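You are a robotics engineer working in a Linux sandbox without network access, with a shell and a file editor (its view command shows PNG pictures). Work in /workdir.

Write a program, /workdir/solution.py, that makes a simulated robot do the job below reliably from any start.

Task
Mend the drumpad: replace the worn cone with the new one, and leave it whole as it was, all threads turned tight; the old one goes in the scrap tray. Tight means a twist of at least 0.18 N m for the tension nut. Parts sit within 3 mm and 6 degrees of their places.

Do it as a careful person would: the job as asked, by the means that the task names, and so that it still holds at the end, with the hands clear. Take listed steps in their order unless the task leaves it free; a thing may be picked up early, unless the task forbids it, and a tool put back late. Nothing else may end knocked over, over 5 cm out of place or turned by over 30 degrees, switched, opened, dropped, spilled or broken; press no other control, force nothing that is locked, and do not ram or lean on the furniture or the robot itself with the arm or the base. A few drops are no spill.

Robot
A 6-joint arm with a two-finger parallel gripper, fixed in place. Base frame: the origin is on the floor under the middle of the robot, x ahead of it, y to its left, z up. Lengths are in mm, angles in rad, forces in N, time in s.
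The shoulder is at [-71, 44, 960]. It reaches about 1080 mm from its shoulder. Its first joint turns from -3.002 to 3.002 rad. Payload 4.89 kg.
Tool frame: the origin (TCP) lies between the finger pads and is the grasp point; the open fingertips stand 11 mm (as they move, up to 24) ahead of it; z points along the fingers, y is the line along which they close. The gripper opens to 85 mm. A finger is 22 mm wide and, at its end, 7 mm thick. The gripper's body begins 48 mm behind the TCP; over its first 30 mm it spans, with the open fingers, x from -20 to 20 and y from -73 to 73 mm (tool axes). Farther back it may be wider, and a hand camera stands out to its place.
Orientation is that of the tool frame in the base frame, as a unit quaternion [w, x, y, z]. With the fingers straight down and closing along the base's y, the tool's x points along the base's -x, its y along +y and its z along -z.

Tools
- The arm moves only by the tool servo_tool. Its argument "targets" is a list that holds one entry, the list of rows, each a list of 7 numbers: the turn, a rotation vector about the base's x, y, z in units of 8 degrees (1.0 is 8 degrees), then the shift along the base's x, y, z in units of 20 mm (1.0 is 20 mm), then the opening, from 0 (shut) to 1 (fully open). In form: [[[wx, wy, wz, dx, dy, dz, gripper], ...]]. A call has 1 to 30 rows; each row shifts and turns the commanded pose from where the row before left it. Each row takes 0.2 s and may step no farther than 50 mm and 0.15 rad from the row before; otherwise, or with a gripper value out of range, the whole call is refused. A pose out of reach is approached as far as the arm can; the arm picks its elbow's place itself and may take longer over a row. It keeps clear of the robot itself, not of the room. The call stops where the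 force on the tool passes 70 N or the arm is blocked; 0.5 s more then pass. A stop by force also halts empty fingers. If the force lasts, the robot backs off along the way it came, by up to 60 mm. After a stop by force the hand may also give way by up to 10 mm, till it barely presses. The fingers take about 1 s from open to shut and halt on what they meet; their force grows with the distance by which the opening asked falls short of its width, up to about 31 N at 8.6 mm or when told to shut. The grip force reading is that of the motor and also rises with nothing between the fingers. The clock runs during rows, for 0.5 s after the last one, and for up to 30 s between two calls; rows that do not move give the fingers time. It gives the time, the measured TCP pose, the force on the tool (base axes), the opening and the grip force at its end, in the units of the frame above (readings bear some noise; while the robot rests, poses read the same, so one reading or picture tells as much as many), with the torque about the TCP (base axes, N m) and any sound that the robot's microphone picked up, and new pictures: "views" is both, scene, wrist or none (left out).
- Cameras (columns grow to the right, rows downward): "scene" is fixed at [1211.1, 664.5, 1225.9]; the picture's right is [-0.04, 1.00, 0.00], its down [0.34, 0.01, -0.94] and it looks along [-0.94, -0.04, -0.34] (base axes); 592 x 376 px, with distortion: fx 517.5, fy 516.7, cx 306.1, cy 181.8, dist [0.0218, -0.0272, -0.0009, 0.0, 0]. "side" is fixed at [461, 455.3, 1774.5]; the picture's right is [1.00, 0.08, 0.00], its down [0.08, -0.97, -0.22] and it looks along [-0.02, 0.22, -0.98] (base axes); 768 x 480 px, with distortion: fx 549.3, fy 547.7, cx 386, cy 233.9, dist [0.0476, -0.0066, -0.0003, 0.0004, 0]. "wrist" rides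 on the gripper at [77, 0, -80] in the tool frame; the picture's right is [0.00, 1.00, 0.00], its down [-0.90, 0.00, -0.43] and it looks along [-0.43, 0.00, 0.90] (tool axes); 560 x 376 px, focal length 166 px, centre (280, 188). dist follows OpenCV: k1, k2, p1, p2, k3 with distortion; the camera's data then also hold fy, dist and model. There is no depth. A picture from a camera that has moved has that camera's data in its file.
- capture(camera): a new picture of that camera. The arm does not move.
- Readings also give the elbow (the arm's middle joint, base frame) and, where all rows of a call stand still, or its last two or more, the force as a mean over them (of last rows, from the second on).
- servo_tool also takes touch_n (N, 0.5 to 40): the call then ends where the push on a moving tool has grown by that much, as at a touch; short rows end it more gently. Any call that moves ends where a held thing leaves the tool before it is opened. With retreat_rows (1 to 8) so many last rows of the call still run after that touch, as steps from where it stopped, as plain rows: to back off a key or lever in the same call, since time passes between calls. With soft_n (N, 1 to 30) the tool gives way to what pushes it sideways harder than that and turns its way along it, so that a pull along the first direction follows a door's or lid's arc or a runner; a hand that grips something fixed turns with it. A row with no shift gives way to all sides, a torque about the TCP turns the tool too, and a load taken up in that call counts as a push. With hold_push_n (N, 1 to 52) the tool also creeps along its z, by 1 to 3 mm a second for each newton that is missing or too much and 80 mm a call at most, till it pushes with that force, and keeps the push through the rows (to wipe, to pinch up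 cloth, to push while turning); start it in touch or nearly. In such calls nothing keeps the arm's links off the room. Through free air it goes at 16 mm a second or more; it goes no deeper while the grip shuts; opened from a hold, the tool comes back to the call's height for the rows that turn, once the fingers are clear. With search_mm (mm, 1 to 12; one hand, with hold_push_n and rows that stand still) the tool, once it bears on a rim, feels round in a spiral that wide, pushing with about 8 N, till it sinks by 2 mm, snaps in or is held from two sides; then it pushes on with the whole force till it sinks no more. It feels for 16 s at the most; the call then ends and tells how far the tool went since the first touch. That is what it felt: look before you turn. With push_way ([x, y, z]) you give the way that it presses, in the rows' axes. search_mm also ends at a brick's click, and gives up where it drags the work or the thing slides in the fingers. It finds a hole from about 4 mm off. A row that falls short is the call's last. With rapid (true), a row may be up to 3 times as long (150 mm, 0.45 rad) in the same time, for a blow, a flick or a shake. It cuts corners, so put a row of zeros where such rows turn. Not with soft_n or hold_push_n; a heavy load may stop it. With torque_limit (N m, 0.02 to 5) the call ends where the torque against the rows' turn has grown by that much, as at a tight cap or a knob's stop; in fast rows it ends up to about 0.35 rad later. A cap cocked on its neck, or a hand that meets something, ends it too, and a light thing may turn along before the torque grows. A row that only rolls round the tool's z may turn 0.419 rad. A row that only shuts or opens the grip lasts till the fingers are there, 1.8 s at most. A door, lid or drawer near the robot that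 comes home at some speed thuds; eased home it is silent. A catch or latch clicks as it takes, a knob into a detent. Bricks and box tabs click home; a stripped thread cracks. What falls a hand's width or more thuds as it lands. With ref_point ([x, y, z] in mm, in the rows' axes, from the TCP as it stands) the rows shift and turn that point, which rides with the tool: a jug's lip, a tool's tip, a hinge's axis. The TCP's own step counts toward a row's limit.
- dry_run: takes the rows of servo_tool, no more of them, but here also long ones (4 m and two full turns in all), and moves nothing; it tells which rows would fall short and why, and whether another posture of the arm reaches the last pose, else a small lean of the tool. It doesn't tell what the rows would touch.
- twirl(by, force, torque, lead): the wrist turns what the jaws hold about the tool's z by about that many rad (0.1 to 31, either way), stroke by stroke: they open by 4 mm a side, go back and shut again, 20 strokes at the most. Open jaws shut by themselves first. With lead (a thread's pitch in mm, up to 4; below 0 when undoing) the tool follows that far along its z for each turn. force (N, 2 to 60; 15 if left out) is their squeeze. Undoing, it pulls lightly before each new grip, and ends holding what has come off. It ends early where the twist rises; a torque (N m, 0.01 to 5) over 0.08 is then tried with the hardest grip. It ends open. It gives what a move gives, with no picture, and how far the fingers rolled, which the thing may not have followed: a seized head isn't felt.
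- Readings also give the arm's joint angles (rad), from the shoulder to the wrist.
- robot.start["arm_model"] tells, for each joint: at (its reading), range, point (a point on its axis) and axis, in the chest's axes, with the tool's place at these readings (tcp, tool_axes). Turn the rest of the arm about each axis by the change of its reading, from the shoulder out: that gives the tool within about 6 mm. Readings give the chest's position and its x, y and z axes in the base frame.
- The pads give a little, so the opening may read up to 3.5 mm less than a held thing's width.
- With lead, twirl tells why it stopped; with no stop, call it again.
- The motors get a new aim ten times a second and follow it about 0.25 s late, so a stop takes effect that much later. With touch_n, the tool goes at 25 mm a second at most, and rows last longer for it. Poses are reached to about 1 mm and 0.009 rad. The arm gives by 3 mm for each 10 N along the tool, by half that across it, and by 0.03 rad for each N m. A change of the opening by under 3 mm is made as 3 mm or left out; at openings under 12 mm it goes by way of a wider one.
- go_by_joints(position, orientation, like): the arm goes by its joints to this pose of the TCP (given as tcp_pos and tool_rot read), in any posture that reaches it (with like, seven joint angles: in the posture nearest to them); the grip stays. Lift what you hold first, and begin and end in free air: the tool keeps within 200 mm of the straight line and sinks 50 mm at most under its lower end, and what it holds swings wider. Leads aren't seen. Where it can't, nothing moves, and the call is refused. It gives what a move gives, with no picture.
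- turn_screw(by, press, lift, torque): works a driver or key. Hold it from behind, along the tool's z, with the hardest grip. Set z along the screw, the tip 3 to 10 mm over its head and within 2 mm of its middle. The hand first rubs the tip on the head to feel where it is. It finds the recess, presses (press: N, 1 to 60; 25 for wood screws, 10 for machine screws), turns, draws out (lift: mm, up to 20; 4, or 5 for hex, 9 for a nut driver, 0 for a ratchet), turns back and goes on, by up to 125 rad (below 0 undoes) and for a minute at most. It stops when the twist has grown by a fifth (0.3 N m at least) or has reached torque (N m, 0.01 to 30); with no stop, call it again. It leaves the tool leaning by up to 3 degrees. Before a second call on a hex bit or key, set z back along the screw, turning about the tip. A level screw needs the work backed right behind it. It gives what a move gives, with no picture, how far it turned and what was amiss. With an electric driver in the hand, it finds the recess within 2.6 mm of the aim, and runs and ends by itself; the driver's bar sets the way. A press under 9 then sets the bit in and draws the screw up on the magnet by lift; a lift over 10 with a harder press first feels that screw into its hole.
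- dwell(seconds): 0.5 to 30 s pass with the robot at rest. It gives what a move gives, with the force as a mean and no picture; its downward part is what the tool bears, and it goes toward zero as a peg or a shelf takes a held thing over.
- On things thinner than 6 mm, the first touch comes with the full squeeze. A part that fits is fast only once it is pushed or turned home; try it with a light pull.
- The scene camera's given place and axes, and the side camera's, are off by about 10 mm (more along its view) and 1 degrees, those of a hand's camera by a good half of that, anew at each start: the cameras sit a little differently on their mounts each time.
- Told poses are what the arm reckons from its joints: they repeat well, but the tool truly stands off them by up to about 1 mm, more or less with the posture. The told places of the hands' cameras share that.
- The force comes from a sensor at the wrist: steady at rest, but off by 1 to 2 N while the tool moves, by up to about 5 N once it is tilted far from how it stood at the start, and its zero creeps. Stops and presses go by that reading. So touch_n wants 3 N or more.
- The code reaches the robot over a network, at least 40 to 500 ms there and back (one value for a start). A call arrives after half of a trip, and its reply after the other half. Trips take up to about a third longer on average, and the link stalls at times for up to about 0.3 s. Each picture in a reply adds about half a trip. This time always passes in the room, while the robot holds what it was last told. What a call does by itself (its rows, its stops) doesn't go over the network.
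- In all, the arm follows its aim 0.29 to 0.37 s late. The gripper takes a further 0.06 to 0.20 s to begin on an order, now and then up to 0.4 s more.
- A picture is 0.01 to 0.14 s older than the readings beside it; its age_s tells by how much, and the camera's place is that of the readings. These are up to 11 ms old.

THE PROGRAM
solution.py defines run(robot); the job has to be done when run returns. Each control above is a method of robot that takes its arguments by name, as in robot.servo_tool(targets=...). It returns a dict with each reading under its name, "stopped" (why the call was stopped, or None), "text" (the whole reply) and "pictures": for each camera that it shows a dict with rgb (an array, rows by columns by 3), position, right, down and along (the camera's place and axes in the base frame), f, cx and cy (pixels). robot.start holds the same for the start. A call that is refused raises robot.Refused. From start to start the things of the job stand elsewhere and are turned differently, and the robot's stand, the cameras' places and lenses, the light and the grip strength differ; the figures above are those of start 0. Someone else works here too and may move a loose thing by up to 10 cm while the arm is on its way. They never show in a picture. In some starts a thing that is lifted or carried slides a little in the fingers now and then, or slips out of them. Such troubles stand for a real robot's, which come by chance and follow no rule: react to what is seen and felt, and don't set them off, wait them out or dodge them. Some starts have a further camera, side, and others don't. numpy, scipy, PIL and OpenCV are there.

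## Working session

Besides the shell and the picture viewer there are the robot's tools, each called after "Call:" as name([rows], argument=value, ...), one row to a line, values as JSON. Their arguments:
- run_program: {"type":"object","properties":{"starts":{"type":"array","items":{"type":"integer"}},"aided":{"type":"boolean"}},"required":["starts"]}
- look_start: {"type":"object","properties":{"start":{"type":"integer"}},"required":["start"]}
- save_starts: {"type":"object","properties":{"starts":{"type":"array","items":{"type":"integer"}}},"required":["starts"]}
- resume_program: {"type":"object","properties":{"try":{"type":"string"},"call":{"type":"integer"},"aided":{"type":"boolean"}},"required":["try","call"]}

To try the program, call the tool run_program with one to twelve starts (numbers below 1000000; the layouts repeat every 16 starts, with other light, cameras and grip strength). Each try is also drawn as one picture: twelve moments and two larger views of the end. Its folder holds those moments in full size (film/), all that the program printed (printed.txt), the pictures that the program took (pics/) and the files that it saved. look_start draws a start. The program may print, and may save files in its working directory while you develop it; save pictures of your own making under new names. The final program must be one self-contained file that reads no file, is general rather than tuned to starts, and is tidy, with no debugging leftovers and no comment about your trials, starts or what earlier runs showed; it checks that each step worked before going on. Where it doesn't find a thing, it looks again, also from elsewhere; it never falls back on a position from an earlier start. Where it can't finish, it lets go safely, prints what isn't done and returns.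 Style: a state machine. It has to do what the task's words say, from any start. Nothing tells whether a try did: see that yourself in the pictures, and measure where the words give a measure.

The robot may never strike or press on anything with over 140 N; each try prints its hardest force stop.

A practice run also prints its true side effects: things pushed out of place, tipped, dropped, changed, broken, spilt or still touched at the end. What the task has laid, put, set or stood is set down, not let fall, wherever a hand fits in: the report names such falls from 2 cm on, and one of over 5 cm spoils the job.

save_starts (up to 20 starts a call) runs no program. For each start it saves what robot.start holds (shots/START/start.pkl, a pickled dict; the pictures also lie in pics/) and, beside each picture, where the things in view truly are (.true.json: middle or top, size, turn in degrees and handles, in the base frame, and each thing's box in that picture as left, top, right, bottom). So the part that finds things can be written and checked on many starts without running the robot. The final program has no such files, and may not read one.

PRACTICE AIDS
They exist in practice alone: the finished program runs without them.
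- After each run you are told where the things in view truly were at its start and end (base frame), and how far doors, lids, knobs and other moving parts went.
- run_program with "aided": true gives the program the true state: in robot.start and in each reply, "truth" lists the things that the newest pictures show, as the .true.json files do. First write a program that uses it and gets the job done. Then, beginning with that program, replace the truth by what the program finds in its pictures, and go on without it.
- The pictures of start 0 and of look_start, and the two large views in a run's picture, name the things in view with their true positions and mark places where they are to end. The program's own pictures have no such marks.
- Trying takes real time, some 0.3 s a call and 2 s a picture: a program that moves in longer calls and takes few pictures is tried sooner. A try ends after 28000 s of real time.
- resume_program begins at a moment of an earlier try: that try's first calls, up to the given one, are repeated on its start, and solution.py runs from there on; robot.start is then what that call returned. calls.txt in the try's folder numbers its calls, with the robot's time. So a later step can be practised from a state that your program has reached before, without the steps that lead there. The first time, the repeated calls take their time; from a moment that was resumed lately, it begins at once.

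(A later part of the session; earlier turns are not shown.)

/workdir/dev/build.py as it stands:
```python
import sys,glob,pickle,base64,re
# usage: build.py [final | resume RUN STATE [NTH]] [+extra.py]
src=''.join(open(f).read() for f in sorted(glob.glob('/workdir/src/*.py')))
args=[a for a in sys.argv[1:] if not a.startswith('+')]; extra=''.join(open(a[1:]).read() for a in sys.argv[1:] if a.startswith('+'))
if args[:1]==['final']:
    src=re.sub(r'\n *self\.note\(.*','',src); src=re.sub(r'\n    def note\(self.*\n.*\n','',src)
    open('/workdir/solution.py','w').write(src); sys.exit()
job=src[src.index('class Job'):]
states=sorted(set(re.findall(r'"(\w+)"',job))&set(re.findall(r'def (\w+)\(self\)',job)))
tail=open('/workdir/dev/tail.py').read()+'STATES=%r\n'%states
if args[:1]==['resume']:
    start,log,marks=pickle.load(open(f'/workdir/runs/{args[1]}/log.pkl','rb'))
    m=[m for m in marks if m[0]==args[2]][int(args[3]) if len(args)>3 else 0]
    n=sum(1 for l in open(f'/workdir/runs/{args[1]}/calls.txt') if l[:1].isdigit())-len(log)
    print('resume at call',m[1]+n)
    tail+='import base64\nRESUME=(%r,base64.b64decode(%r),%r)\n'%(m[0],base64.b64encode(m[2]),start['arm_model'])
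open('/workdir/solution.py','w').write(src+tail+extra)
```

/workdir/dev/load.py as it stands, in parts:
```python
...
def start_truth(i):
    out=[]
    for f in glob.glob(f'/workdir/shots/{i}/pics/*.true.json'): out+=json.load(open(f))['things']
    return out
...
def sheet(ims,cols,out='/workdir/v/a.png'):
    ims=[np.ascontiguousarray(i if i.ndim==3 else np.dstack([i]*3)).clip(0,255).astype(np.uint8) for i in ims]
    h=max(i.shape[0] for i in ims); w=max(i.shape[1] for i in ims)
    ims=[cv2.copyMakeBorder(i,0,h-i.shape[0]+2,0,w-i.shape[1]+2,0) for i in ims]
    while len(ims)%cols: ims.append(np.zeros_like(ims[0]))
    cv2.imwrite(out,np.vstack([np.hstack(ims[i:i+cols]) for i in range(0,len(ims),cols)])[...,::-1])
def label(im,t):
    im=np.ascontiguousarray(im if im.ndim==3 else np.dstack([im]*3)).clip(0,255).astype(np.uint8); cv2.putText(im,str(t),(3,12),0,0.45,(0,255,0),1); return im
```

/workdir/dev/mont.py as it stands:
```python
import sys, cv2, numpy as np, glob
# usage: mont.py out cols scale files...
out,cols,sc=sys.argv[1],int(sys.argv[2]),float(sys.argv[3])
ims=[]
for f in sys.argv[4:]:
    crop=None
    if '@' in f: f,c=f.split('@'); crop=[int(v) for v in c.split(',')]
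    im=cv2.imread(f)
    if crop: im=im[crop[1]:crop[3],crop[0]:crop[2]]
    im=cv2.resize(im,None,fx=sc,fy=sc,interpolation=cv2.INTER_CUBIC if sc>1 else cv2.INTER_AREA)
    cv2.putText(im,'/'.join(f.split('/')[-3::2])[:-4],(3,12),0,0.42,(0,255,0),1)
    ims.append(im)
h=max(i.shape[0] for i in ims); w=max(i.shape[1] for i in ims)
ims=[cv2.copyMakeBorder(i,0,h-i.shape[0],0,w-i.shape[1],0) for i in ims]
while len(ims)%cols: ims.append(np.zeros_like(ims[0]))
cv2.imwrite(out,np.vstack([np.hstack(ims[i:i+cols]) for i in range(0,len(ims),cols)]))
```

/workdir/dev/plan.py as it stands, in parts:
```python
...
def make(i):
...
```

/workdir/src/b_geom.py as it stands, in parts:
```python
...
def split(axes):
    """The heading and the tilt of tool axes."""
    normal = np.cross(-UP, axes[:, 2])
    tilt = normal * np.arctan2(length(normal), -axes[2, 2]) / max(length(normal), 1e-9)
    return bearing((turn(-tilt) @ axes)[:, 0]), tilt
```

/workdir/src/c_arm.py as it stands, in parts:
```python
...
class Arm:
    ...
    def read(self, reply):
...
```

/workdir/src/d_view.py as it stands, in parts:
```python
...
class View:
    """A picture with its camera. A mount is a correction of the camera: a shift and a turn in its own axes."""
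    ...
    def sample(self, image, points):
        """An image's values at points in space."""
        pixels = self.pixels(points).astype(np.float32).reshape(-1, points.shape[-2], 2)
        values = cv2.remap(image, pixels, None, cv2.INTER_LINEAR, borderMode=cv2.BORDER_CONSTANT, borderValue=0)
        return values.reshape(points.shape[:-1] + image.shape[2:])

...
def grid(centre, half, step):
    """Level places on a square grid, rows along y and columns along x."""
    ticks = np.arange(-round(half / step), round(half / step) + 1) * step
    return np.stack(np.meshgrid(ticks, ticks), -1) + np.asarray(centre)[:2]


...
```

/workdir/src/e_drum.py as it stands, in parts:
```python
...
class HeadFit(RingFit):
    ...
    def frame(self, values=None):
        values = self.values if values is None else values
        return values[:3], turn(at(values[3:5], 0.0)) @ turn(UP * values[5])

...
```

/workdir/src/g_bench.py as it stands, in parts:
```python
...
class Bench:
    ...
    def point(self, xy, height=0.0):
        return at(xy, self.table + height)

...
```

```bash
cd /workdir; ls shots/10/pics shots/26/pics shots/42/pics runs/009_start10; python - <<'E'
exec(open('/workdir/dev/load.py').read())
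V=pickle.load(open('runs/009_start10/views.pkl','rb'))
print(len(V),[type(x) for x in V[0]])
ims=[]
for v in V[:6]:
    p=[x for x in v if isinstance(x,dict) and 'rgb' in x][0]
    ims.append(p['rgb'])
sheet(ims,3)
for t in start_truth(10): print(t)
E
```

```text
runs/009_start10:
calls.txt
film
film.png
pics
printed.txt
solution.py
views.pkl

shots/10/pics:
000_scene.json
000_scene.png
000_scene.true.json
000_side.json
000_side.png
000_side.true.json
000_wrist.json
000_wrist.png
000_wrist.true.json

shots/26/pics:
000_scene.json
000_scene.png
000_scene.true.json
000_side.json
000_side.png
000_side.true.json
000_wrist.json
000_wrist.png
000_wrist.true.json

shots/42/pics:
000_scene.json
000_scene.png
000_scene.true.json
000_side.json
000_side.png
000_side.true.json
000_wrist.json
000_wrist.png
000_wrist.true.json
7 [<class 'str'>, <class 'dict'>, <class 'numpy.ndarray'>, <class 'numpy.ndarray'>, <class 'list'>]
{'name': 'new cone', 'centre': [483.0, 805.0, 758.0], 'size': [35.0, 35.0, 36.0], 'yaw': 89.0, 'tilt': 0, 'foot_top_z': [740.0, 775.0], 'box': [490, 161, 518, 177]}
{'name': 'mesh head', 'centre': [330.0, 823.0, 800.0], 'size': [171.0, 171.0, 17.0], 'yaw': 45.0, 'tilt': 0, 'foot_top_z': [792.0, 809.0], 'box': [533, 86, 560, 141]}
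{'name': 'drum hoop', 'centre': [322.0, 831.0, 806.0], 'size': [192.0, 196.0, 20.0], 'yaw': 45.0, 'tilt': 0, 'foot_top_z': [796.0, 816.0], 'box': [535, 72, 560, 146]}
{'name': 'tension nut', 'centre': [259.0, 894.0, 817.0], 'size': [26.0, 26.0, 35.0], 'yaw': 45.0, 'tilt': 0, 'foot_top_z': [800.0, 835.0]}
{'name': 'tension nut', 'centre': [304.0, 726.0, 817.0], 'size': [26.0, 26.0, 35.0], 'yaw': 45.0, 'tilt': 0, 'foot_top_z': [800.0, 835.0], 'box': [549, 74, 560, 84]}
{'name': 'tension nut', 'centre': [426.0, 849.0, 817.0], 'size': [26.0, 26.0, 35.0], 'yaw': 45.0, 'tilt': 0, 'foot_top_z': [800.0, 835.0]}
{'name': 'scrap tray', 'top': [266.0, 615.0, 744.0], 'size': [94.0, 94.0], 'yaw': 26.0}
{'name': 'new cone', 'centre': [483.0, 805.0, 758.0], 'size': [35.0, 35.0, 36.0], 'yaw': 89.0, 'tilt': 0, 'foot_top_z': [740.0, 775.0], 'box': [408, 209, 426, 229]}
{'name': 'mesh head', 'centre': [330.0, 823.0, 800.0], 'size': [171.0, 171.0, 17.0], 'yaw': 45.0, 'tilt': 0, 'foot_top_z': [792.0, 809.0], 'box': [293, 160, 381, 241]}
{'name': 'drum hoop', 'centre': [322.0, 831.0, 806.0], 'size': [192.0, 196.0, 20.0], 'yaw': 45.0, 'tilt': 0, 'foot_top_z': [796.0, 816.0], 'box': [290, 155, 394, 256]}
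{'name': 'tension nut', 'centre': [259.0, 894.0, 817.0], 'size': [26.0, 26.0, 35.0], 'yaw': 45.0, 'tilt': 0, 'foot_top_z': [800.0, 835.0], 'box': [293, 152, 307, 169]}
{'name': 'tension nut', 'centre': [304.0, 726.0, 817.0], 'size': [26.0, 26.0, 35.0], 'yaw': 45.0, 'tilt': 0, 'foot_top_z': [800.0, 835.0], 'box': [312, 240, 327, 254]}
{'name': 'tension nut', 'centre': [426.0, 849.0, 817.0], 'size': [26.0, 26.0, 35.0], 'yaw': 45.0, 'tilt': 0, 'foot_top_z': [800.0, 835.0], 'box': [382, 177, 396, 192]}
{'name': 'scrap tray', 'top': [266.0, 615.0, 744.0], 'size': [94.0, 94.0], 'yaw': 26.0}
{'name': 'new cone', 'centre': [483.0, 805.0, 758.0], 'size': [35.0, 35.0, 36.0], 'yaw': 89.0, 'tilt': 0, 'foot_top_z': [740.0, 775.0], 'box': [387, 295, 410, 323]}
{'name': 'mesh head', 'centre': [330.0, 823.0, 800.0], 'size': [171.0, 171.0, 17.0], 'yaw': 45.0, 'tilt': 0, 'foot_top_z': [792.0, 809.0], 'box': [360, 223, 457, 268]}
{'name': 'drum hoop', 'centre': [322.0, 831.0, 806.0], 'size': [192.0, 196.0, 20.0], 'yaw': 45.0, 'tilt': 0, 'foot_top_z': [796.0, 816.0], 'box': [349, 218, 459, 272]}
{'name': 'tension nut', 'centre': [259.0, 894.0, 817.0], 'size': [26.0, 26.0, 35.0], 'yaw': 45.0, 'tilt': 0, 'foot_top_z': [800.0, 835.0], 'box': [438, 212, 453, 227]}
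{'name': 'tension nut', 'centre': [304.0, 726.0, 817.0], 'size': [26.0, 26.0, 35.0], 'yaw': 45.0, 'tilt': 0, 'foot_top_z': [800.0, 835.0], 'box': [348, 215, 362, 237]}
{'name': 'tension nut', 'centre': [426.0, 849.0, 817.0], 'size': [26.0, 26.0, 35.0], 'yaw': 45.0, 'tilt': 0, 'foot_top_z': [800.0, 835.0], 'box': [419, 243, 437, 269]}
{'name': 'scrap tray', 'top': [266.0, 615.0, 744.0], 'size': [94.0, 94.0], 'yaw': 26.0}
```

View /workdir/v/a.png

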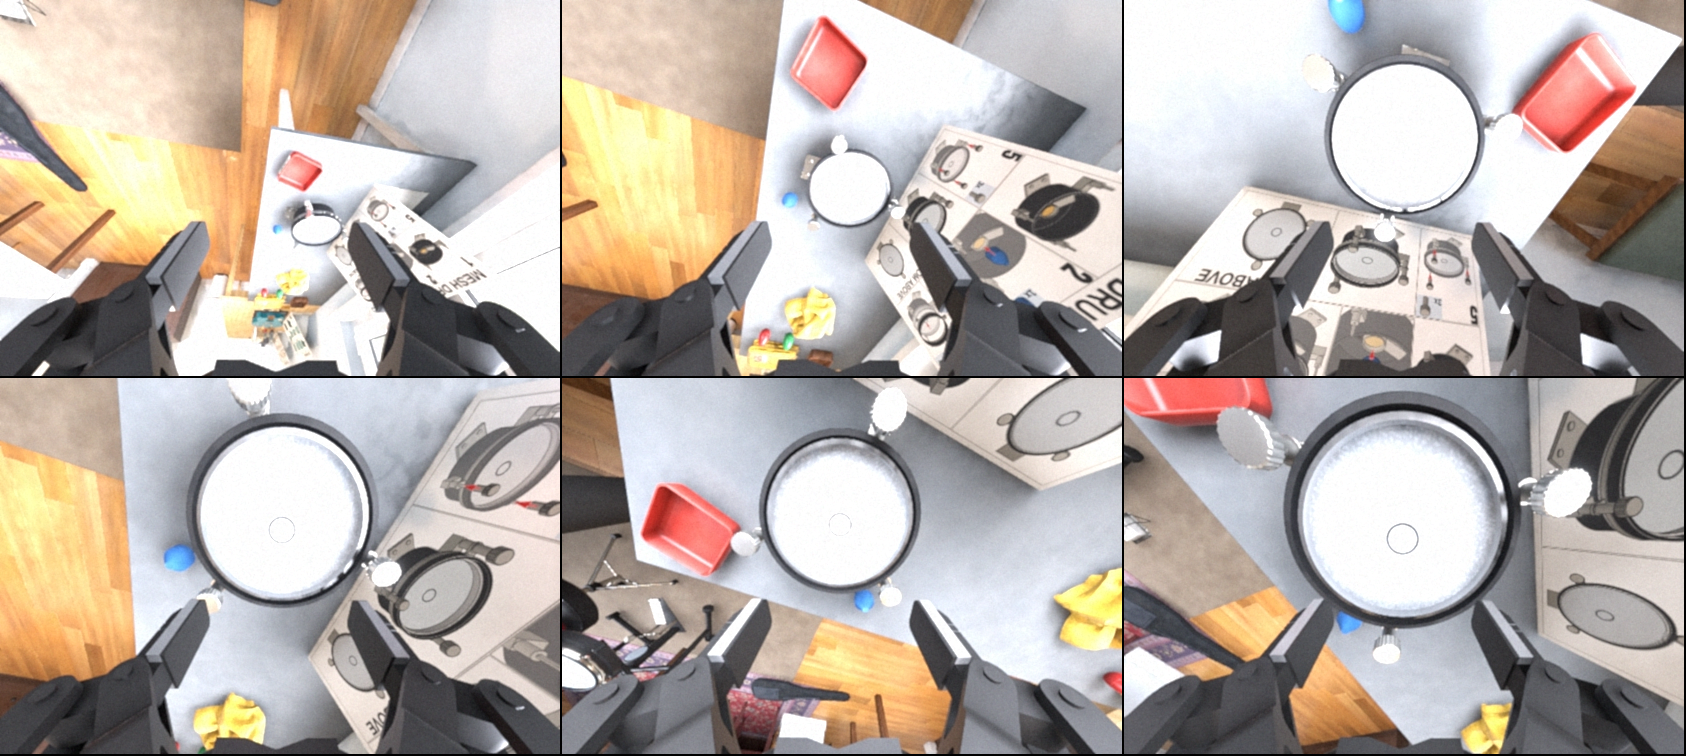

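```bash
cd /workdir; cat > dev/t7.py <<'E'
exec(open('/workdir/dev/plan.py').read().split("if __name__")[0])
ims=[]
for i in range(16):
    fs=sorted(glob.glob(f'/workdir/runs/*_start{i}/views.pkl'))
    if not fs: continue
    V=pickle.load(open(fs[-1],'rb')); j=make(i); b=j.bench
    try: v=View([x for x in V[1] if isinstance(x,dict) and 'rgb' in x][0])
    except Exception as e: continue
    g=grid((0,50),330,1.6)[::-1]
    im=v.sample(v.rgb,b.point(b.centre+g@b.frame.T)).copy()
    for x in (-200,-150,150,200): im[:,int((x+330)/1.6)]=(0,255,0)
    ims.append(label(im[40:370],i))
sheet(ims,4)
E
python dev/t7.py
```

```text
(no output)
```

View /workdir/v/a.png

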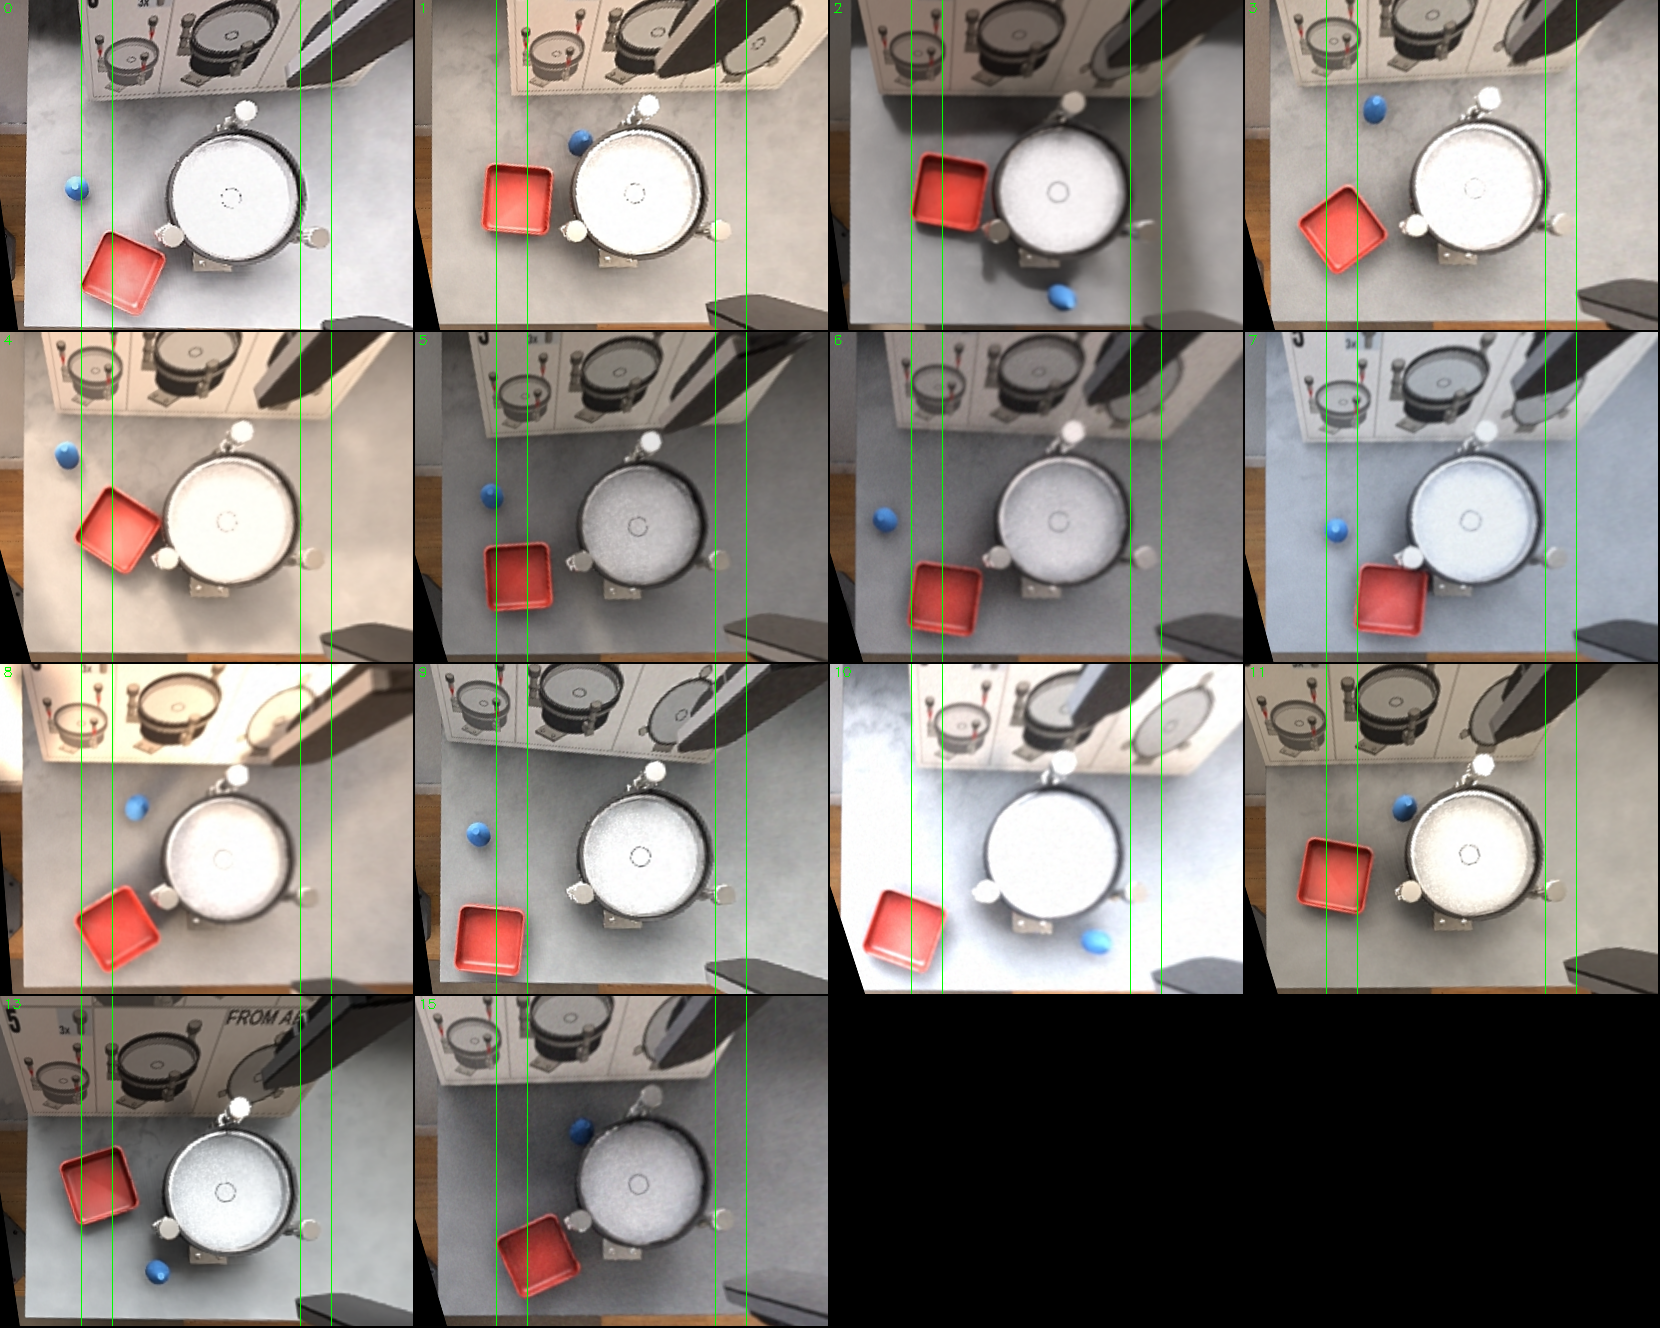

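```bash
cd /workdir; python dev/build.py; python -c "import ast;ast.parse(open('solution.py').read())"; grep -n "mean" runs/00[4-8]*/printed.txt | head -5
```

```text
runs/007_start5/printed.txt:97:mean force: [-1.06, -0.24, -0.11]
```

Call:
run_program(starts=[0,5])

```text
start 0: the program ran to its end; ended at 382 s after 148 calls; force stops 0; side effects: none; picture: runs/013_start0/film.png
truly, at the start (base frame, mm): new cone middle [273.0, 581.0, 758.0], turned 146.0 degrees; mesh head middle [436.0, 717.0, 800.0], turned 45.0 degrees; drum hoop middle [428.0, 725.0, 806.0], turned 45.0 degrees; tension nut middle [365.0, 788.0, 817.0], turned 45.0 degrees; tension nut middle [410.0, 620.0, 817.0], turned 45.0 degrees; tension nut middle [532.0, 743.0, 817.0], turned 45.0 degrees; scrap tray top [411.0, 542.0, 744.0], turned 21.0 degrees; scrap tray middle [411.0, 542.0, 755.0], turned 21.0 degrees
truly, at the end (base frame, mm): new cone middle [212.0, 648.0, 758.0], turned 141.0 degrees; mesh head middle [656.0, 746.0, 748.0], turned 45.0 degrees; drum hoop middle [649.0, 755.0, 754.0], turned 45.0 degrees; tension nut middle [286.0, 707.0, 757.0], turned 169.0 degrees; tension nut middle [325.0, 628.0, 757.0], turned 174.0 degrees; tension nut middle [575.0, 617.0, 757.0], turned 158.0 degrees; worn cone middle [415.0, 540.0, 762.0], turned 48.0 degrees; scrap tray top [411.0, 542.0, 744.0], turned 21.0 degrees; scrap tray middle [411.0, 542.0, 755.0], turned 21.0 degrees; leaflet middle [252.0, 911.0, 873.0], turned 49.0 degrees
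Trouble in take_cone: the grip on the new cone reads 28.4 mm

start 5: the program ran to its end; ended at 540 s after 245 calls; force stops 0; side effects: none; picture: runs/013_start5/film.png
truly, at the start (base frame, mm): new cone middle [105.0, 609.0, 758.0], turned 37.0 degrees; mesh head middle [294.0, 717.0, 800.0], turned 45.0 degrees; drum hoop middle [286.0, 725.0, 806.0], turned 45.0 degrees; tension nut middle [223.0, 788.0, 817.0], turned 45.0 degrees; tension nut middle [268.0, 620.0, 817.0], turned 45.0 degrees; tension nut middle [391.0, 743.0, 817.0], turned 45.0 degrees; scrap tray top [224.0, 548.0, 744.0], turned 139.0 degrees; scrap tray middle [224.0, 548.0, 755.0], turned 139.0 degrees; leaflet middle [96.0, 892.0, 873.0], turned 49.0 degrees
truly, at the end (base frame, mm): new cone middle [295.0, 717.0, 779.0], turned 23.0 degrees; mesh head middle [294.0, 717.0, 801.0], turned 45.0 degrees; drum hoop middle [287.0, 725.0, 806.0], turned 45.0 degrees; tension nut middle [144.0, 697.0, 757.0], turned 160.0 degrees; tension nut middle [402.0, 626.0, 757.0], turned 161.0 degrees; tension nut middle [391.0, 743.0, 817.0], turned -140.0 degrees; worn cone middle [227.0, 548.0, 762.0], turned 31.0 degrees; scrap tray top [224.0, 548.0, 744.0], turned 139.0 degrees; scrap tray middle [224.0, 548.0, 755.0], turned 139.0 degrees; leaflet middle [96.0, 892.0, 873.0], turned 49.0 degrees
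Trouble in take_nut: the grip on the nut reads 0.0 mm
```

```bash
cd /workdir; cat runs/013_start0/notes.txt; echo; cat runs/013_start5/notes.txt; ls runs/013_start0 runs/013_start0/pics | head -60
```

```text
   0 #0 > find_drum
   7 #4 > measure_drum
  40 #20 > undo_nut
 117 #42 > park_nut
 127 #48 parked [ 0.202 -0.635 -0.006] 0.333
 127 #48 > undo_nut
 209 #73 > park_nut
 218 #79 parked [-0.109  1.387 -0.004] 0.562
 218 #79 > undo_nut
 301 #104 > park_nut
 311 #110 parked [-0.533  0.468 -0.006] 0.5
 311 #110 > take_head
 329 #117 held head [-0.456  1.476 -2.312 -0.016  0.018 -0.001] [-0.021  0.021] [1.    0.075 0.458 0.153 0.    0.    0.542 0.285 0.169 0.032]
 329 #117 > park_head
 343 #124 head down -0.219
 346 #126 > take_cone
 352 #130 worn cone True [-1.799  1.194  0.   ]
 360 #135 > scrap_cone
 368 #139 cone down -0.2
 372 #142 cone put False [0. 0. 0.]
 372 #142 > take_cone
 375 #144 new cone True [0.38  0.318 0.   ]
 382 #148 !! take_cone Trouble('the grip on the new cone reads 28.4 mm')

   0 #0 > find_drum
   7 #4 > measure_drum
  33 #20 > undo_nut
 109 #44 > park_nut
 121 #53 parked [-0.071  0.057  0.   ] 1.0
 121 #53 > undo_nut
 204 #83 > park_nut
 215 #89 parked [-0.65   0.286 -0.001] 0.979
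 215 #89 > undo_nut
 292 #115 > park_nut
 303 #122 parked [-0.096  0.094  0.001] 1.0
 303 #122 > take_head
 320 #130 held head [-0.381  0.352 -2.476 -0.012  0.021 -0.005] [-0.016  0.022] [1.    0.208 0.285 0.181 0.    0.    0.542 0.479 0.028 0.101]
 320 #130 > park_head
 330 #133 head down -0.577
 332 #135 > take_cone
 339 #139 worn cone True [-1.478 -0.016  0.   ]
 349 #147 > scrap_cone
 357 #151 cone down -0.3
 360 #154 cone put True [-1.246  1.086  0.   ]
 360 #154 > take_cone
 363 #156 new cone True [ 0.691 -0.383  0.   ]
 373 #164 > seat_cone
 382 #170 cone down 5.498
 384 #173 cone put True [-1.959  0.122  0.   ]
 384 #173 > take_head
 392 #177 parked head [0.556 0.246 0.239] [0.    0.003] -0.005 [0.99  0.682 0.625 0.163 0.104 0.479 0.417 0.454 0.146 0.24 ]
 413 #185 held head [-1.001  0.692 -1.254 -0.007 -0.003 -0.004] [-0.013 -0.002] [1.    0.192 0.188 0.174 0.    0.    0.542 0.417 0.062 0.292]
 413 #185 > fit_head
 417 #187 held head [-1.334 -0.407 -2.321 -0.014  0.023  0.001] [-0.016  0.023] [1.    0.193 0.347 0.194 0.    0.    0.542 0.457 0.029 0.032]
 425 #190 head on -0.735 [0.23  0.103] [0.001 0.001 0.001]
 425 #191 held head [ 0.215  0.139  0.708  0.004 -0.006  0.003] [ 0.005 -0.006] [1.    0.228 0.229 0.181 0.    0.    0.299 0.541 0.006 0.247]
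 430 #195 head seated [-0.073 -0.403  0.907  0.012  0.002  0.   ] [1.    0.285 0.819 0.   ]
 430 #195 > take_nut
 433 #197 nut seen [-0.46   0.087 -0.001] 0.937
 438 #201 > start_nut
 449 #206 nut on stud -0.101 [ 0.439 -0.684]
 449 #206 > drive_nut
 519 #229 seated -0.011 0.04
 519 #229 > tighten_nut
 526 #235 twist 0.546 -0.08
 527 #236 twist 0.686 -0.24
 528 #237 twist 0.73 -0.26
 529 #238 twist 0.766 -0.32
 532 #240 > take_nut
 535 #242 nut seen [-1.177 -1.746  0.   ] 0.009
 540 #245 !! take_nut Trouble('the grip on the nut reads 0.0 mm')
runs/013_start0:
calls.txt
film
film.png
log.pkl
notes.txt
pics
printed.txt
solution.py

runs/013_start0/pics:
000_scene.json
000_scene.png
000_side.json
000_side.png
000_wrist.json
000_wrist.png
005_wrist.json
005_wrist.png
007_wrist.json
007_wrist.png
010_wrist.json
010_wrist.png
012_wrist.json
012_wrist.png
015_wrist.json
015_wrist.png
017_wrist.json
017_wrist.png
020_wrist.json
020_wrist.png
064_wrist.json
064_wrist.png
104_wrist.json
104_wrist.png
141_wrist.json
141_wrist.png
149_wrist.json
149_wrist.png
161_wrist.json
161_wrist.png
164_wrist.json
164_wrist.png
169_wrist.json
169_wrist.png
171_wrist.json
171_wrist.png
177_wrist.json
177_wrist.png
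179_wrist.json
179_wrist.png
```

View /workdir/runs/013_start5/film.png

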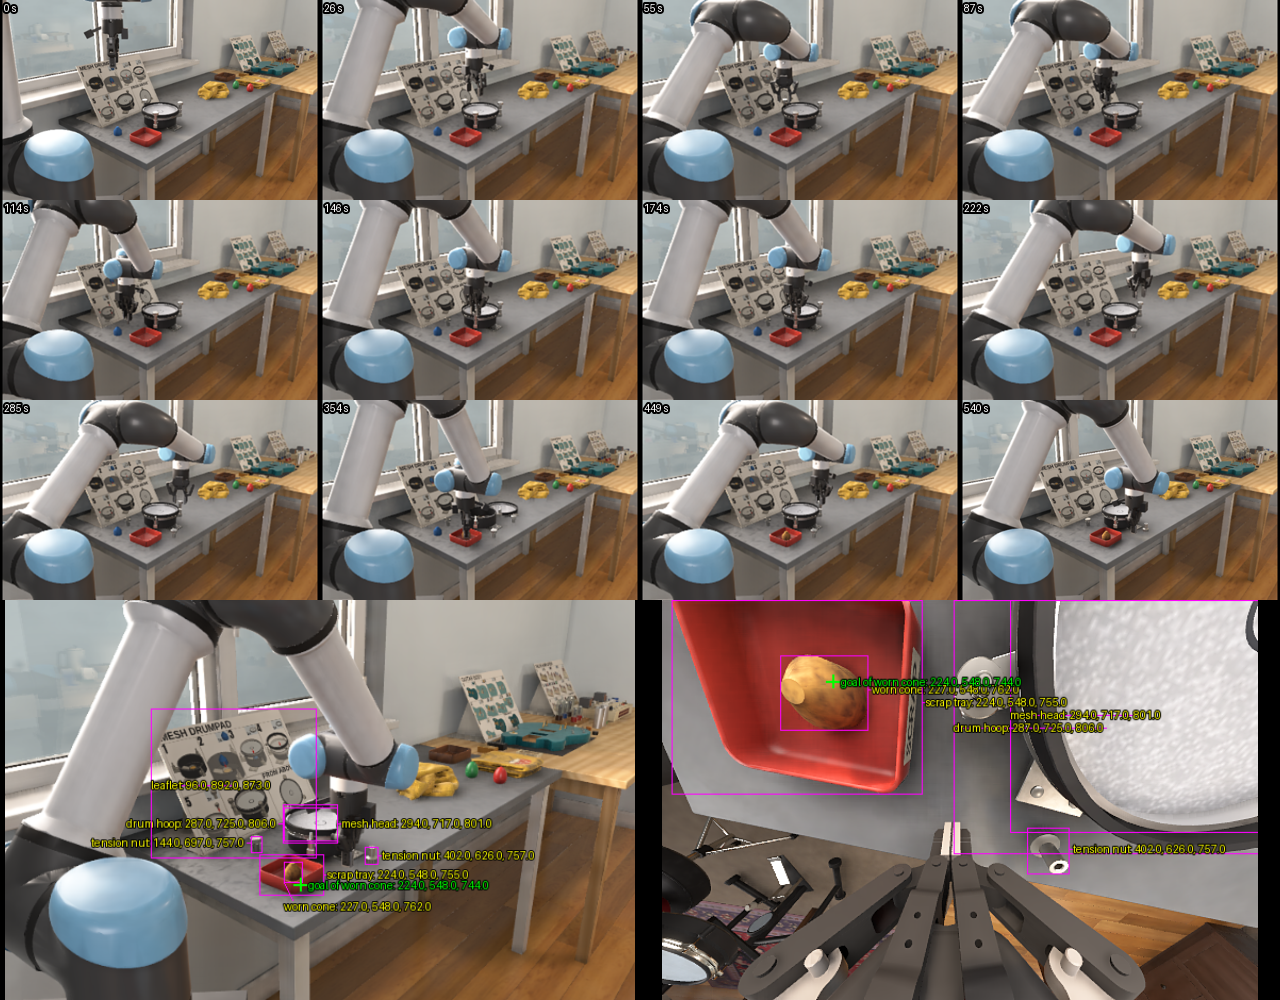

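```bash
cd /workdir; ls runs/013_start5/pics/*.png | xargs -n1 basename | tr '\n' ' '; echo; ls runs/013_start0/pics/*.png | xargs -n1 basename | tr '\n' ' '; echo; tail -12 runs/013_start0/calls.txt; python - <<'E'
import pickle,numpy as np
s,log,m=pickle.load(open('runs/013_start5/log.pkl','rb'))
for i in range(154,174):
    n,k,o=log[i]
    print(i,n,len(k.get('targets',[[]])[0]),{a:b for a,b in k.items() if a!='targets'},o['clock'],o['tcp_pos'],o['wrist_force'],o['width'],o['finger_force'],o['stopped'])
print(log[169][2]['text']); print(log[169][2].keys())
E
```

```text
000_scene.png 000_side.png 000_wrist.png 005_wrist.png 007_wrist.png 010_wrist.png 012_wrist.png 015_wrist.png 017_wrist.png 020_wrist.png 070_wrist.png 115_wrist.png 154_wrist.png 163_wrist.png 171_wrist.png 173_wrist.png 181_wrist.png 183_wrist.png 189_wrist.png 191_wrist.png 199_wrist.png 202_wrist.png 209_wrist.png 211_wrist.png 213_wrist.png 222_wrist.png 224_wrist.png 229_wrist.png 233_wrist.png 235_wrist.png 284_wrist.png 
000_scene.png 000_side.png 000_wrist.png 005_wrist.png 007_wrist.png 010_wrist.png 012_wrist.png 015_wrist.png 017_wrist.png 020_wrist.png 064_wrist.png 104_wrist.png 141_wrist.png 149_wrist.png 161_wrist.png 164_wrist.png 169_wrist.png 171_wrist.png 177_wrist.png 179_wrist.png 
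137 364.1 s capture
138 365.5 s servo_tool
139 368.4 s servo_tool
140 369.9 s servo_tool
141 371.6 s servo_tool
142 371.8 s capture
143 374.9 s servo_tool
144 375.2 s capture
145 376.6 s servo_tool
146 377.7 s servo_tool
147 380.2 s servo_tool
148 381.8 s servo_tool
154 servo_tool 9 {} 362.7 [102.2, 609.3, 865.3] [-0.1, 0.2, 0.2] 50.8 0.0 NoneTraceback (most recent call last):
  File "<stdin>", line 5, in <module>
KeyError: 'clock'
```

```bash
cd /workdir; cat > dev/calls.py <<'E'
import pickle,sys,glob,numpy as np
run=glob.glob(f'/workdir/runs/*{sys.argv[1]}')[-1]
s,log,m=pickle.load(open(run+'/log.pkl','rb'))
a,b=int(sys.argv[2]),int(sys.argv[3])
for i in range(a,min(b,len(log))):
    n,k,o=log[i]
    if 'clock' not in o: print(i+1,n); continue
    r=np.array(k.get('targets',[[[0]*7]])[0]); 
    print(i+1,n[:5],len(r),'d',np.round(r[:,3:6].sum(0)*20,1).tolist(),'w',np.round(r[:,:3].sum(0)*np.radians(8),2).tolist(),'g%.0f'%(r[-1,6]*85),*[f'{a}={b}' for a,b in k.items() if a!='targets'],'|',o['clock'],o['tcp_pos'],'F',o['wrist_force'],'T',o['wrist_torque'][2],'w',o['width'],o['finger_force'],'q6 %.2f'%o['joint angles'][-1],(o['stopped'] or '')[:60],o.get('sound') or '')
if len(sys.argv)>4: print(log[int(sys.argv[4])-1][2]['text'], log[int(sys.argv[4])-1][2].keys())
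E
python dev/calls.py 013_start5 154 174 170; python dev/calls.py 013_start0 142 148; P=runs/013_start5/pics; python dev/mont.py v/a.png 3 1 $P/{173,181,183,189,191,199,202,284}_wrist.png runs/013_start0/pics/179_wrist.png
```

```text
155 servo 9 d [-122.5, 60.9, 30.9] w [-0.0, 0.0, 0.24] g51 | 362.7 [102.2, 609.3, 865.3] F [-0.1, 0.2, 0.2] T 0.02 w 50.8 0.0 q6 -2.20  
156 capture
157 servo 2 d [0.6, -0.5, -61.0] w [0.0, -0.0, -0.0] g51 | 364.1 [103.3, 608.0, 804.4] F [-0.8, -0.1, -0.5] T 0.02 w 50.8 0.1 q6 -2.20  
158 servo 1 d [-0.2, 0.2, -0.1] w [0.0, -0.0, -0.0] g51 | 365.0 [103.1, 607.9, 804.6] F [-0.4, 0.3, 0.3] T 0.01 w 50.8 0.1 q6 -2.20  
159 servo 1 d [-0.2, 0.2, -0.2] w [-0.0, 0.0, -0.0] g51 | 366.0 [102.0, 608.0, 803.6] F [-0.4, 0.3, 0.3] T 0.01 w 50.8 0.0 q6 -2.20  
160 servo 1 d [0.3, 0.2, 0.2] w [-0.0, -0.0, -0.0] g51 | 366.9 [103.4, 608.9, 803.7] F [-0.8, 0.3, 0.1] T 0.01 w 50.8 0.1 q6 -2.20  
161 servo 8 d [0.0, 0.0, -35.8] w [0.0, 0.0, 0.0] g51 touch_n=7.0 | 369.2 [103.2, 608.6, 768.2] F [-0.2, 0.6, 0.8] T 0.01 w 50.8 0.0 q6 -2.20  
162 servo 1 d [0.0, 0.0, 0.0] w [0.0, 0.0, 0.0] g28 | 371.2 [103.2, 608.7, 768.5] F [-0.7, 0.0, 3.3] T 0.01 w 29.6 6.8 q6 -2.20  
163 servo 4 d [0.0, 0.0, 25.0] w [0.0, -0.0, -0.0] g28 | 372.7 [103.0, 608.5, 792.7] F [-0.9, 0.2, -0.4] T -0.01 w 29.6 6.3 q6 -2.20  
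164 capture
165 servo 14 d [190.3, 108.7, 41.5] w [-0.0, -0.0, -0.2] g28 | 376.5 [293.5, 717.3, 834.6] F [-0.2, 0.2, 0.3] T 0.0 w 29.6 6.3 q6 -2.20  
166 capture
167 servo 2 d [-0.0, -0.0, -36.0] w [0.0, -0.0, 0.0] g28 | 377.8 [293.4, 716.5, 798.0] F [-0.6, 0.3, -0.2] T 0.02 w 29.6 6.6 q6 -2.20  
168 servo 1 d [-0.0, 0.3, 0.2] w [-0.0, 0.0, 0.0] g28 | 378.8 [293.3, 717.8, 799.1] F [-0.9, 0.1, 0.0] T 0.01 w 29.6 6.3 q6 -2.20  
169 servo 1 d [0.0, -0.2, -0.2] w [-0.0, 0.0, 0.0] g28 | 379.7 [293.1, 716.9, 798.9] F [-0.7, 0.5, -0.2] T 0.01 w 29.6 5.9 q6 -2.20  
170 servo 14 d [0.0, 0.0, -16.2] w [0.0, 0.0, 0.0] g28 touch_n=3.5 | 381.6 [293.3, 716.9, 795.0] F [-0.8, 0.3, 0.1] T 0.0 w 29.6 6.5 q6 -2.20 stopped in row 6: the force on the tool changed by as much a 
171 servo 1 d [0.0, 0.0, 0.0] w [0.0, 0.0, 0.0] g46 | 382.7 [293.2, 716.9, 794.9] F [-0.8, 0.3, 0.3] T 0.02 w 46.1 0.0 q6 -2.20  
172 servo 4 d [0.0, 0.0, 60.0] w [-0.0, 0.0, 0.0] g46 | 384.2 [293.1, 716.8, 855.2] F [-1.2, 0.2, 0.0] T -0.01 w 46.1 0.1 q6 -2.20  
173 capture
174 servo 11 d [106.2, 117.0, 35.1] w [-0.0, -0.0, -1.04] g85 | 387.4 [399.5, 833.7, 890.8] F [-0.8, 0.2, 0.4] T 0.0 w 84.7 0.1 q6 -1.21  
clock: 381.6
tcp_pos: [293.3, 716.9, 795.0]
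tool_rot: [-0.001, 0.998, 0.068, -0.001]
wrist_force: [-0.8, 0.3, 0.1]
wrist_torque: [-0.03, -0.11, 0.0]
width: 29.6
finger_force: 6.5
joint angles: [1.077, 0.824, 0.0, 1.318, 2.142, 1.567, -2.201]
elbow: [202.0, 278.0, 1249.0]
joints allow a turn about the tool's z of: [5.236, -0.873]
chest position: [0.0, -0.1, 960.1]
chest axes: [[1.0, 0.0, 0.0], [0.0, 1.0, 0.0], [0.0, 0.0, 1.0]]
stopped in row 6: the force on the tool changed by as much as was asked; the commanded pose now lies on the row's line, as far along as the tool got dict_keys(['stopped', 'text', 'clock', 'tcp_pos', 'tool_rot', 'wrist_force', 'wrist_torque', 'width', 'finger_force', 'joint angles', 'elbow', "joints allow a turn about the tool's z of", 'chest position', 'chest axes', 'stopped in row 6', 'pictures'])
143 servo 10 d [-139.4, 38.5, 30.8] w [0.0, 0.0, 0.61] g51 | 374.9 [273.8, 579.7, 865.3] F [0.7, -1.2, 0.6] T 0.0 w 51.6 0.1 q6 -2.20  
144 capture
145 servo 2 d [0.4, 0.3, -61.0] w [-0.0, -0.0, -0.0] g51 | 376.6 [273.8, 580.5, 804.1] F [0.0, -1.2, 0.1] T 0.0 w 51.6 0.1 q6 -2.20  
146 servo 1 d [0.2, -0.2, 0.1] w [-0.0, -0.0, 0.0] g51 | 377.7 [274.1, 580.2, 803.8] F [0.4, -0.7, 0.6] T 0.0 w 51.6 0.1 q6 -2.20  
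147 servo 8 d [0.0, 0.0, -35.8] w [0.0, 0.0, 0.0] g51 touch_n=7.0 | 380.2 [274.3, 580.3, 768.2] F [-0.6, -1.2, 0.1] T 0.0 w 51.6 0.1 q6 -2.20  
148 servo 1 d [0.0, 0.0, 0.0] w [0.0, 0.0, 0.0] g28 | 381.8 [274.3, 580.3, 768.2] F [-0.4, -1.2, -0.1] T 0.0 w 28.4 0.1 q6 -2.20  
```

View /workdir/v/a.png

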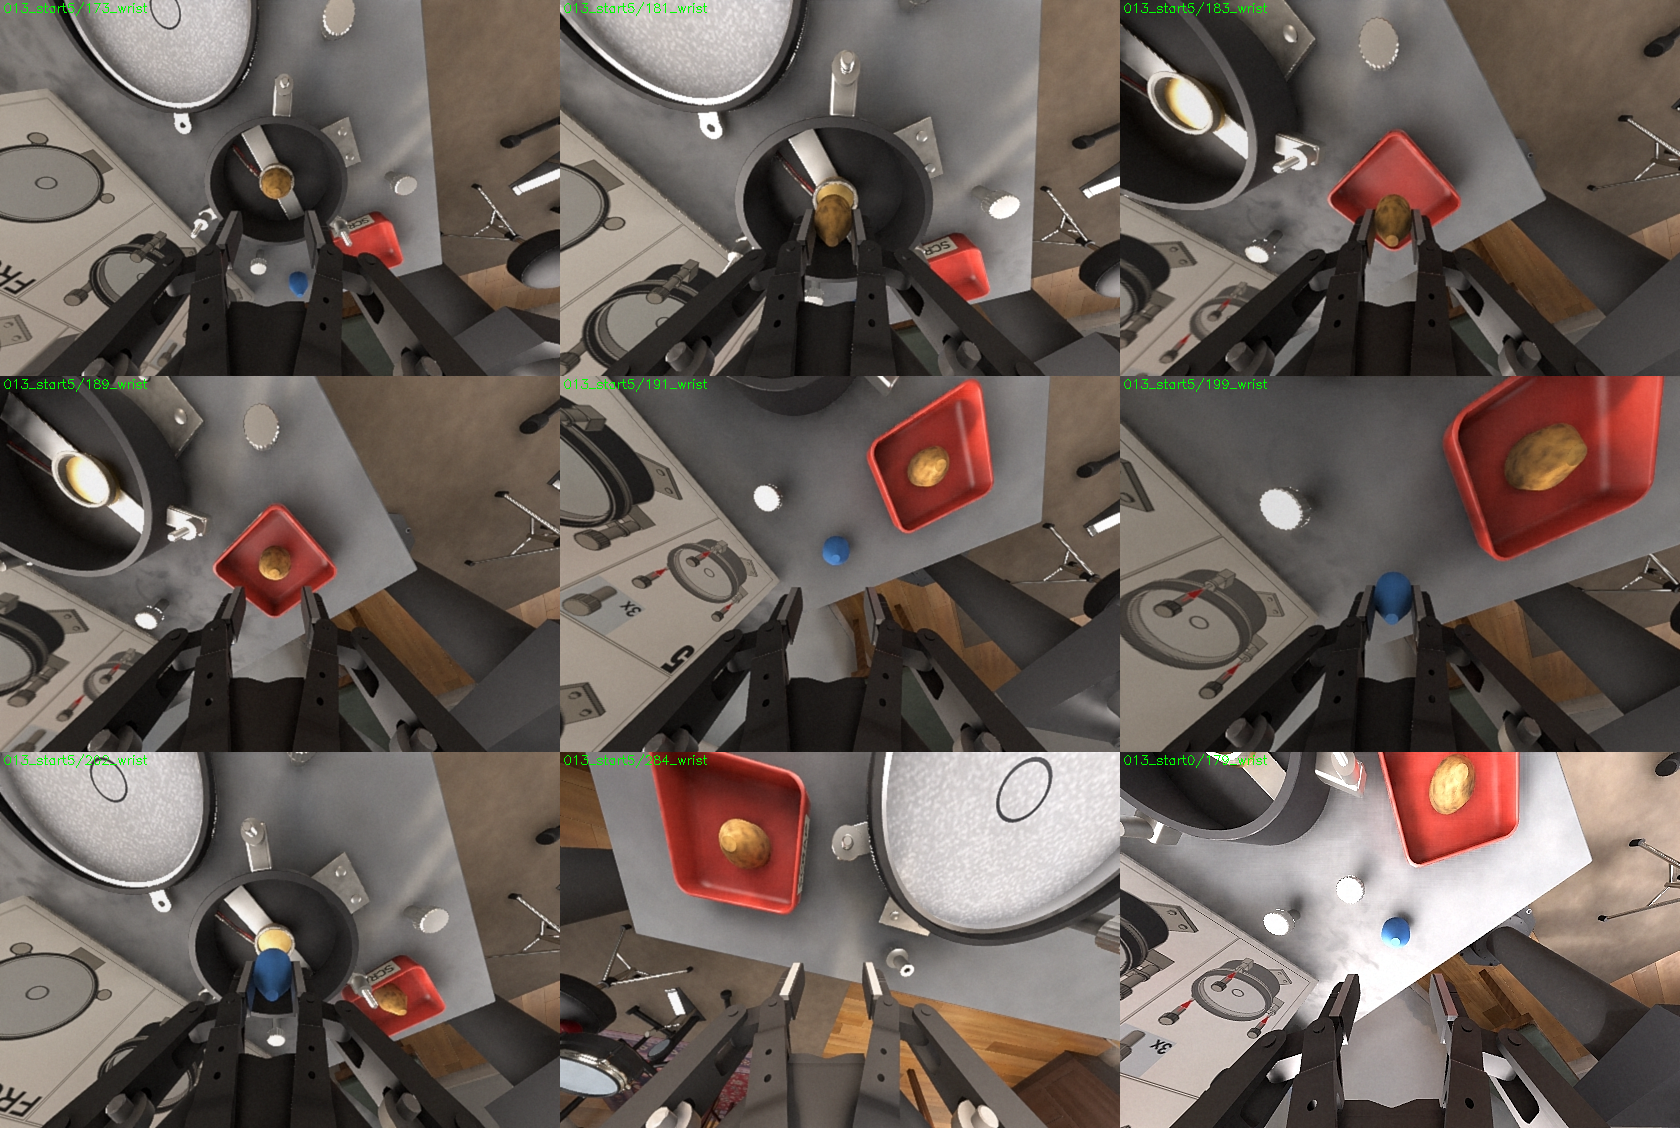

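```bash
cd /workdir; python - <<'E'
import pickle,numpy as np
np.set_printoptions(suppress=True,precision=1)
s,log,m=pickle.load(open('runs/013_start5/log.pkl','rb'))
for x in m:
    if x[0] in('take_head','take_nut'): print(x[0],pickle.loads(x[2])[0]['nuts'])
E
ls runs/013_start5/film; P=runs/013_start5/pics; python dev/mont.py v/a.png 3 1 $P/{209,211,213,222,224,229,233,235}_wrist.png; python dev/mont.py v/b.png 3 6 $P/284_wrist.png@300,170,390,250  $P/235_wrist.png@240,120,330,200 $P/181_wrist.png@400,160,490,240
```

```text
take_head [array([144. , 696.9, 775.2]), array([343. , 567.1, 775.2]), array([452.8, 717.5, 775.2])]
take_head [array([144. , 696.9, 775.2]), array([343. , 567.1, 775.2]), array([452.8, 717.5, 775.2])]
take_nut [array([144. , 696.9, 775.2]), array([343. , 567.1, 775.2]), array([452.8, 717.5, 775.2])]
take_nut [array([144. , 696.9, 775.2]), array([343. , 567.1, 775.2]), array([389.5, 743.2, 835.2])]
00_0s.png
01_26s.png
02_55s.png
03_87s.png
04_114s.png
05_146s.png
06_174s.png
07_222s.png
08_285s.png
09_354s.png
10_449s.png
11_540s.png
```

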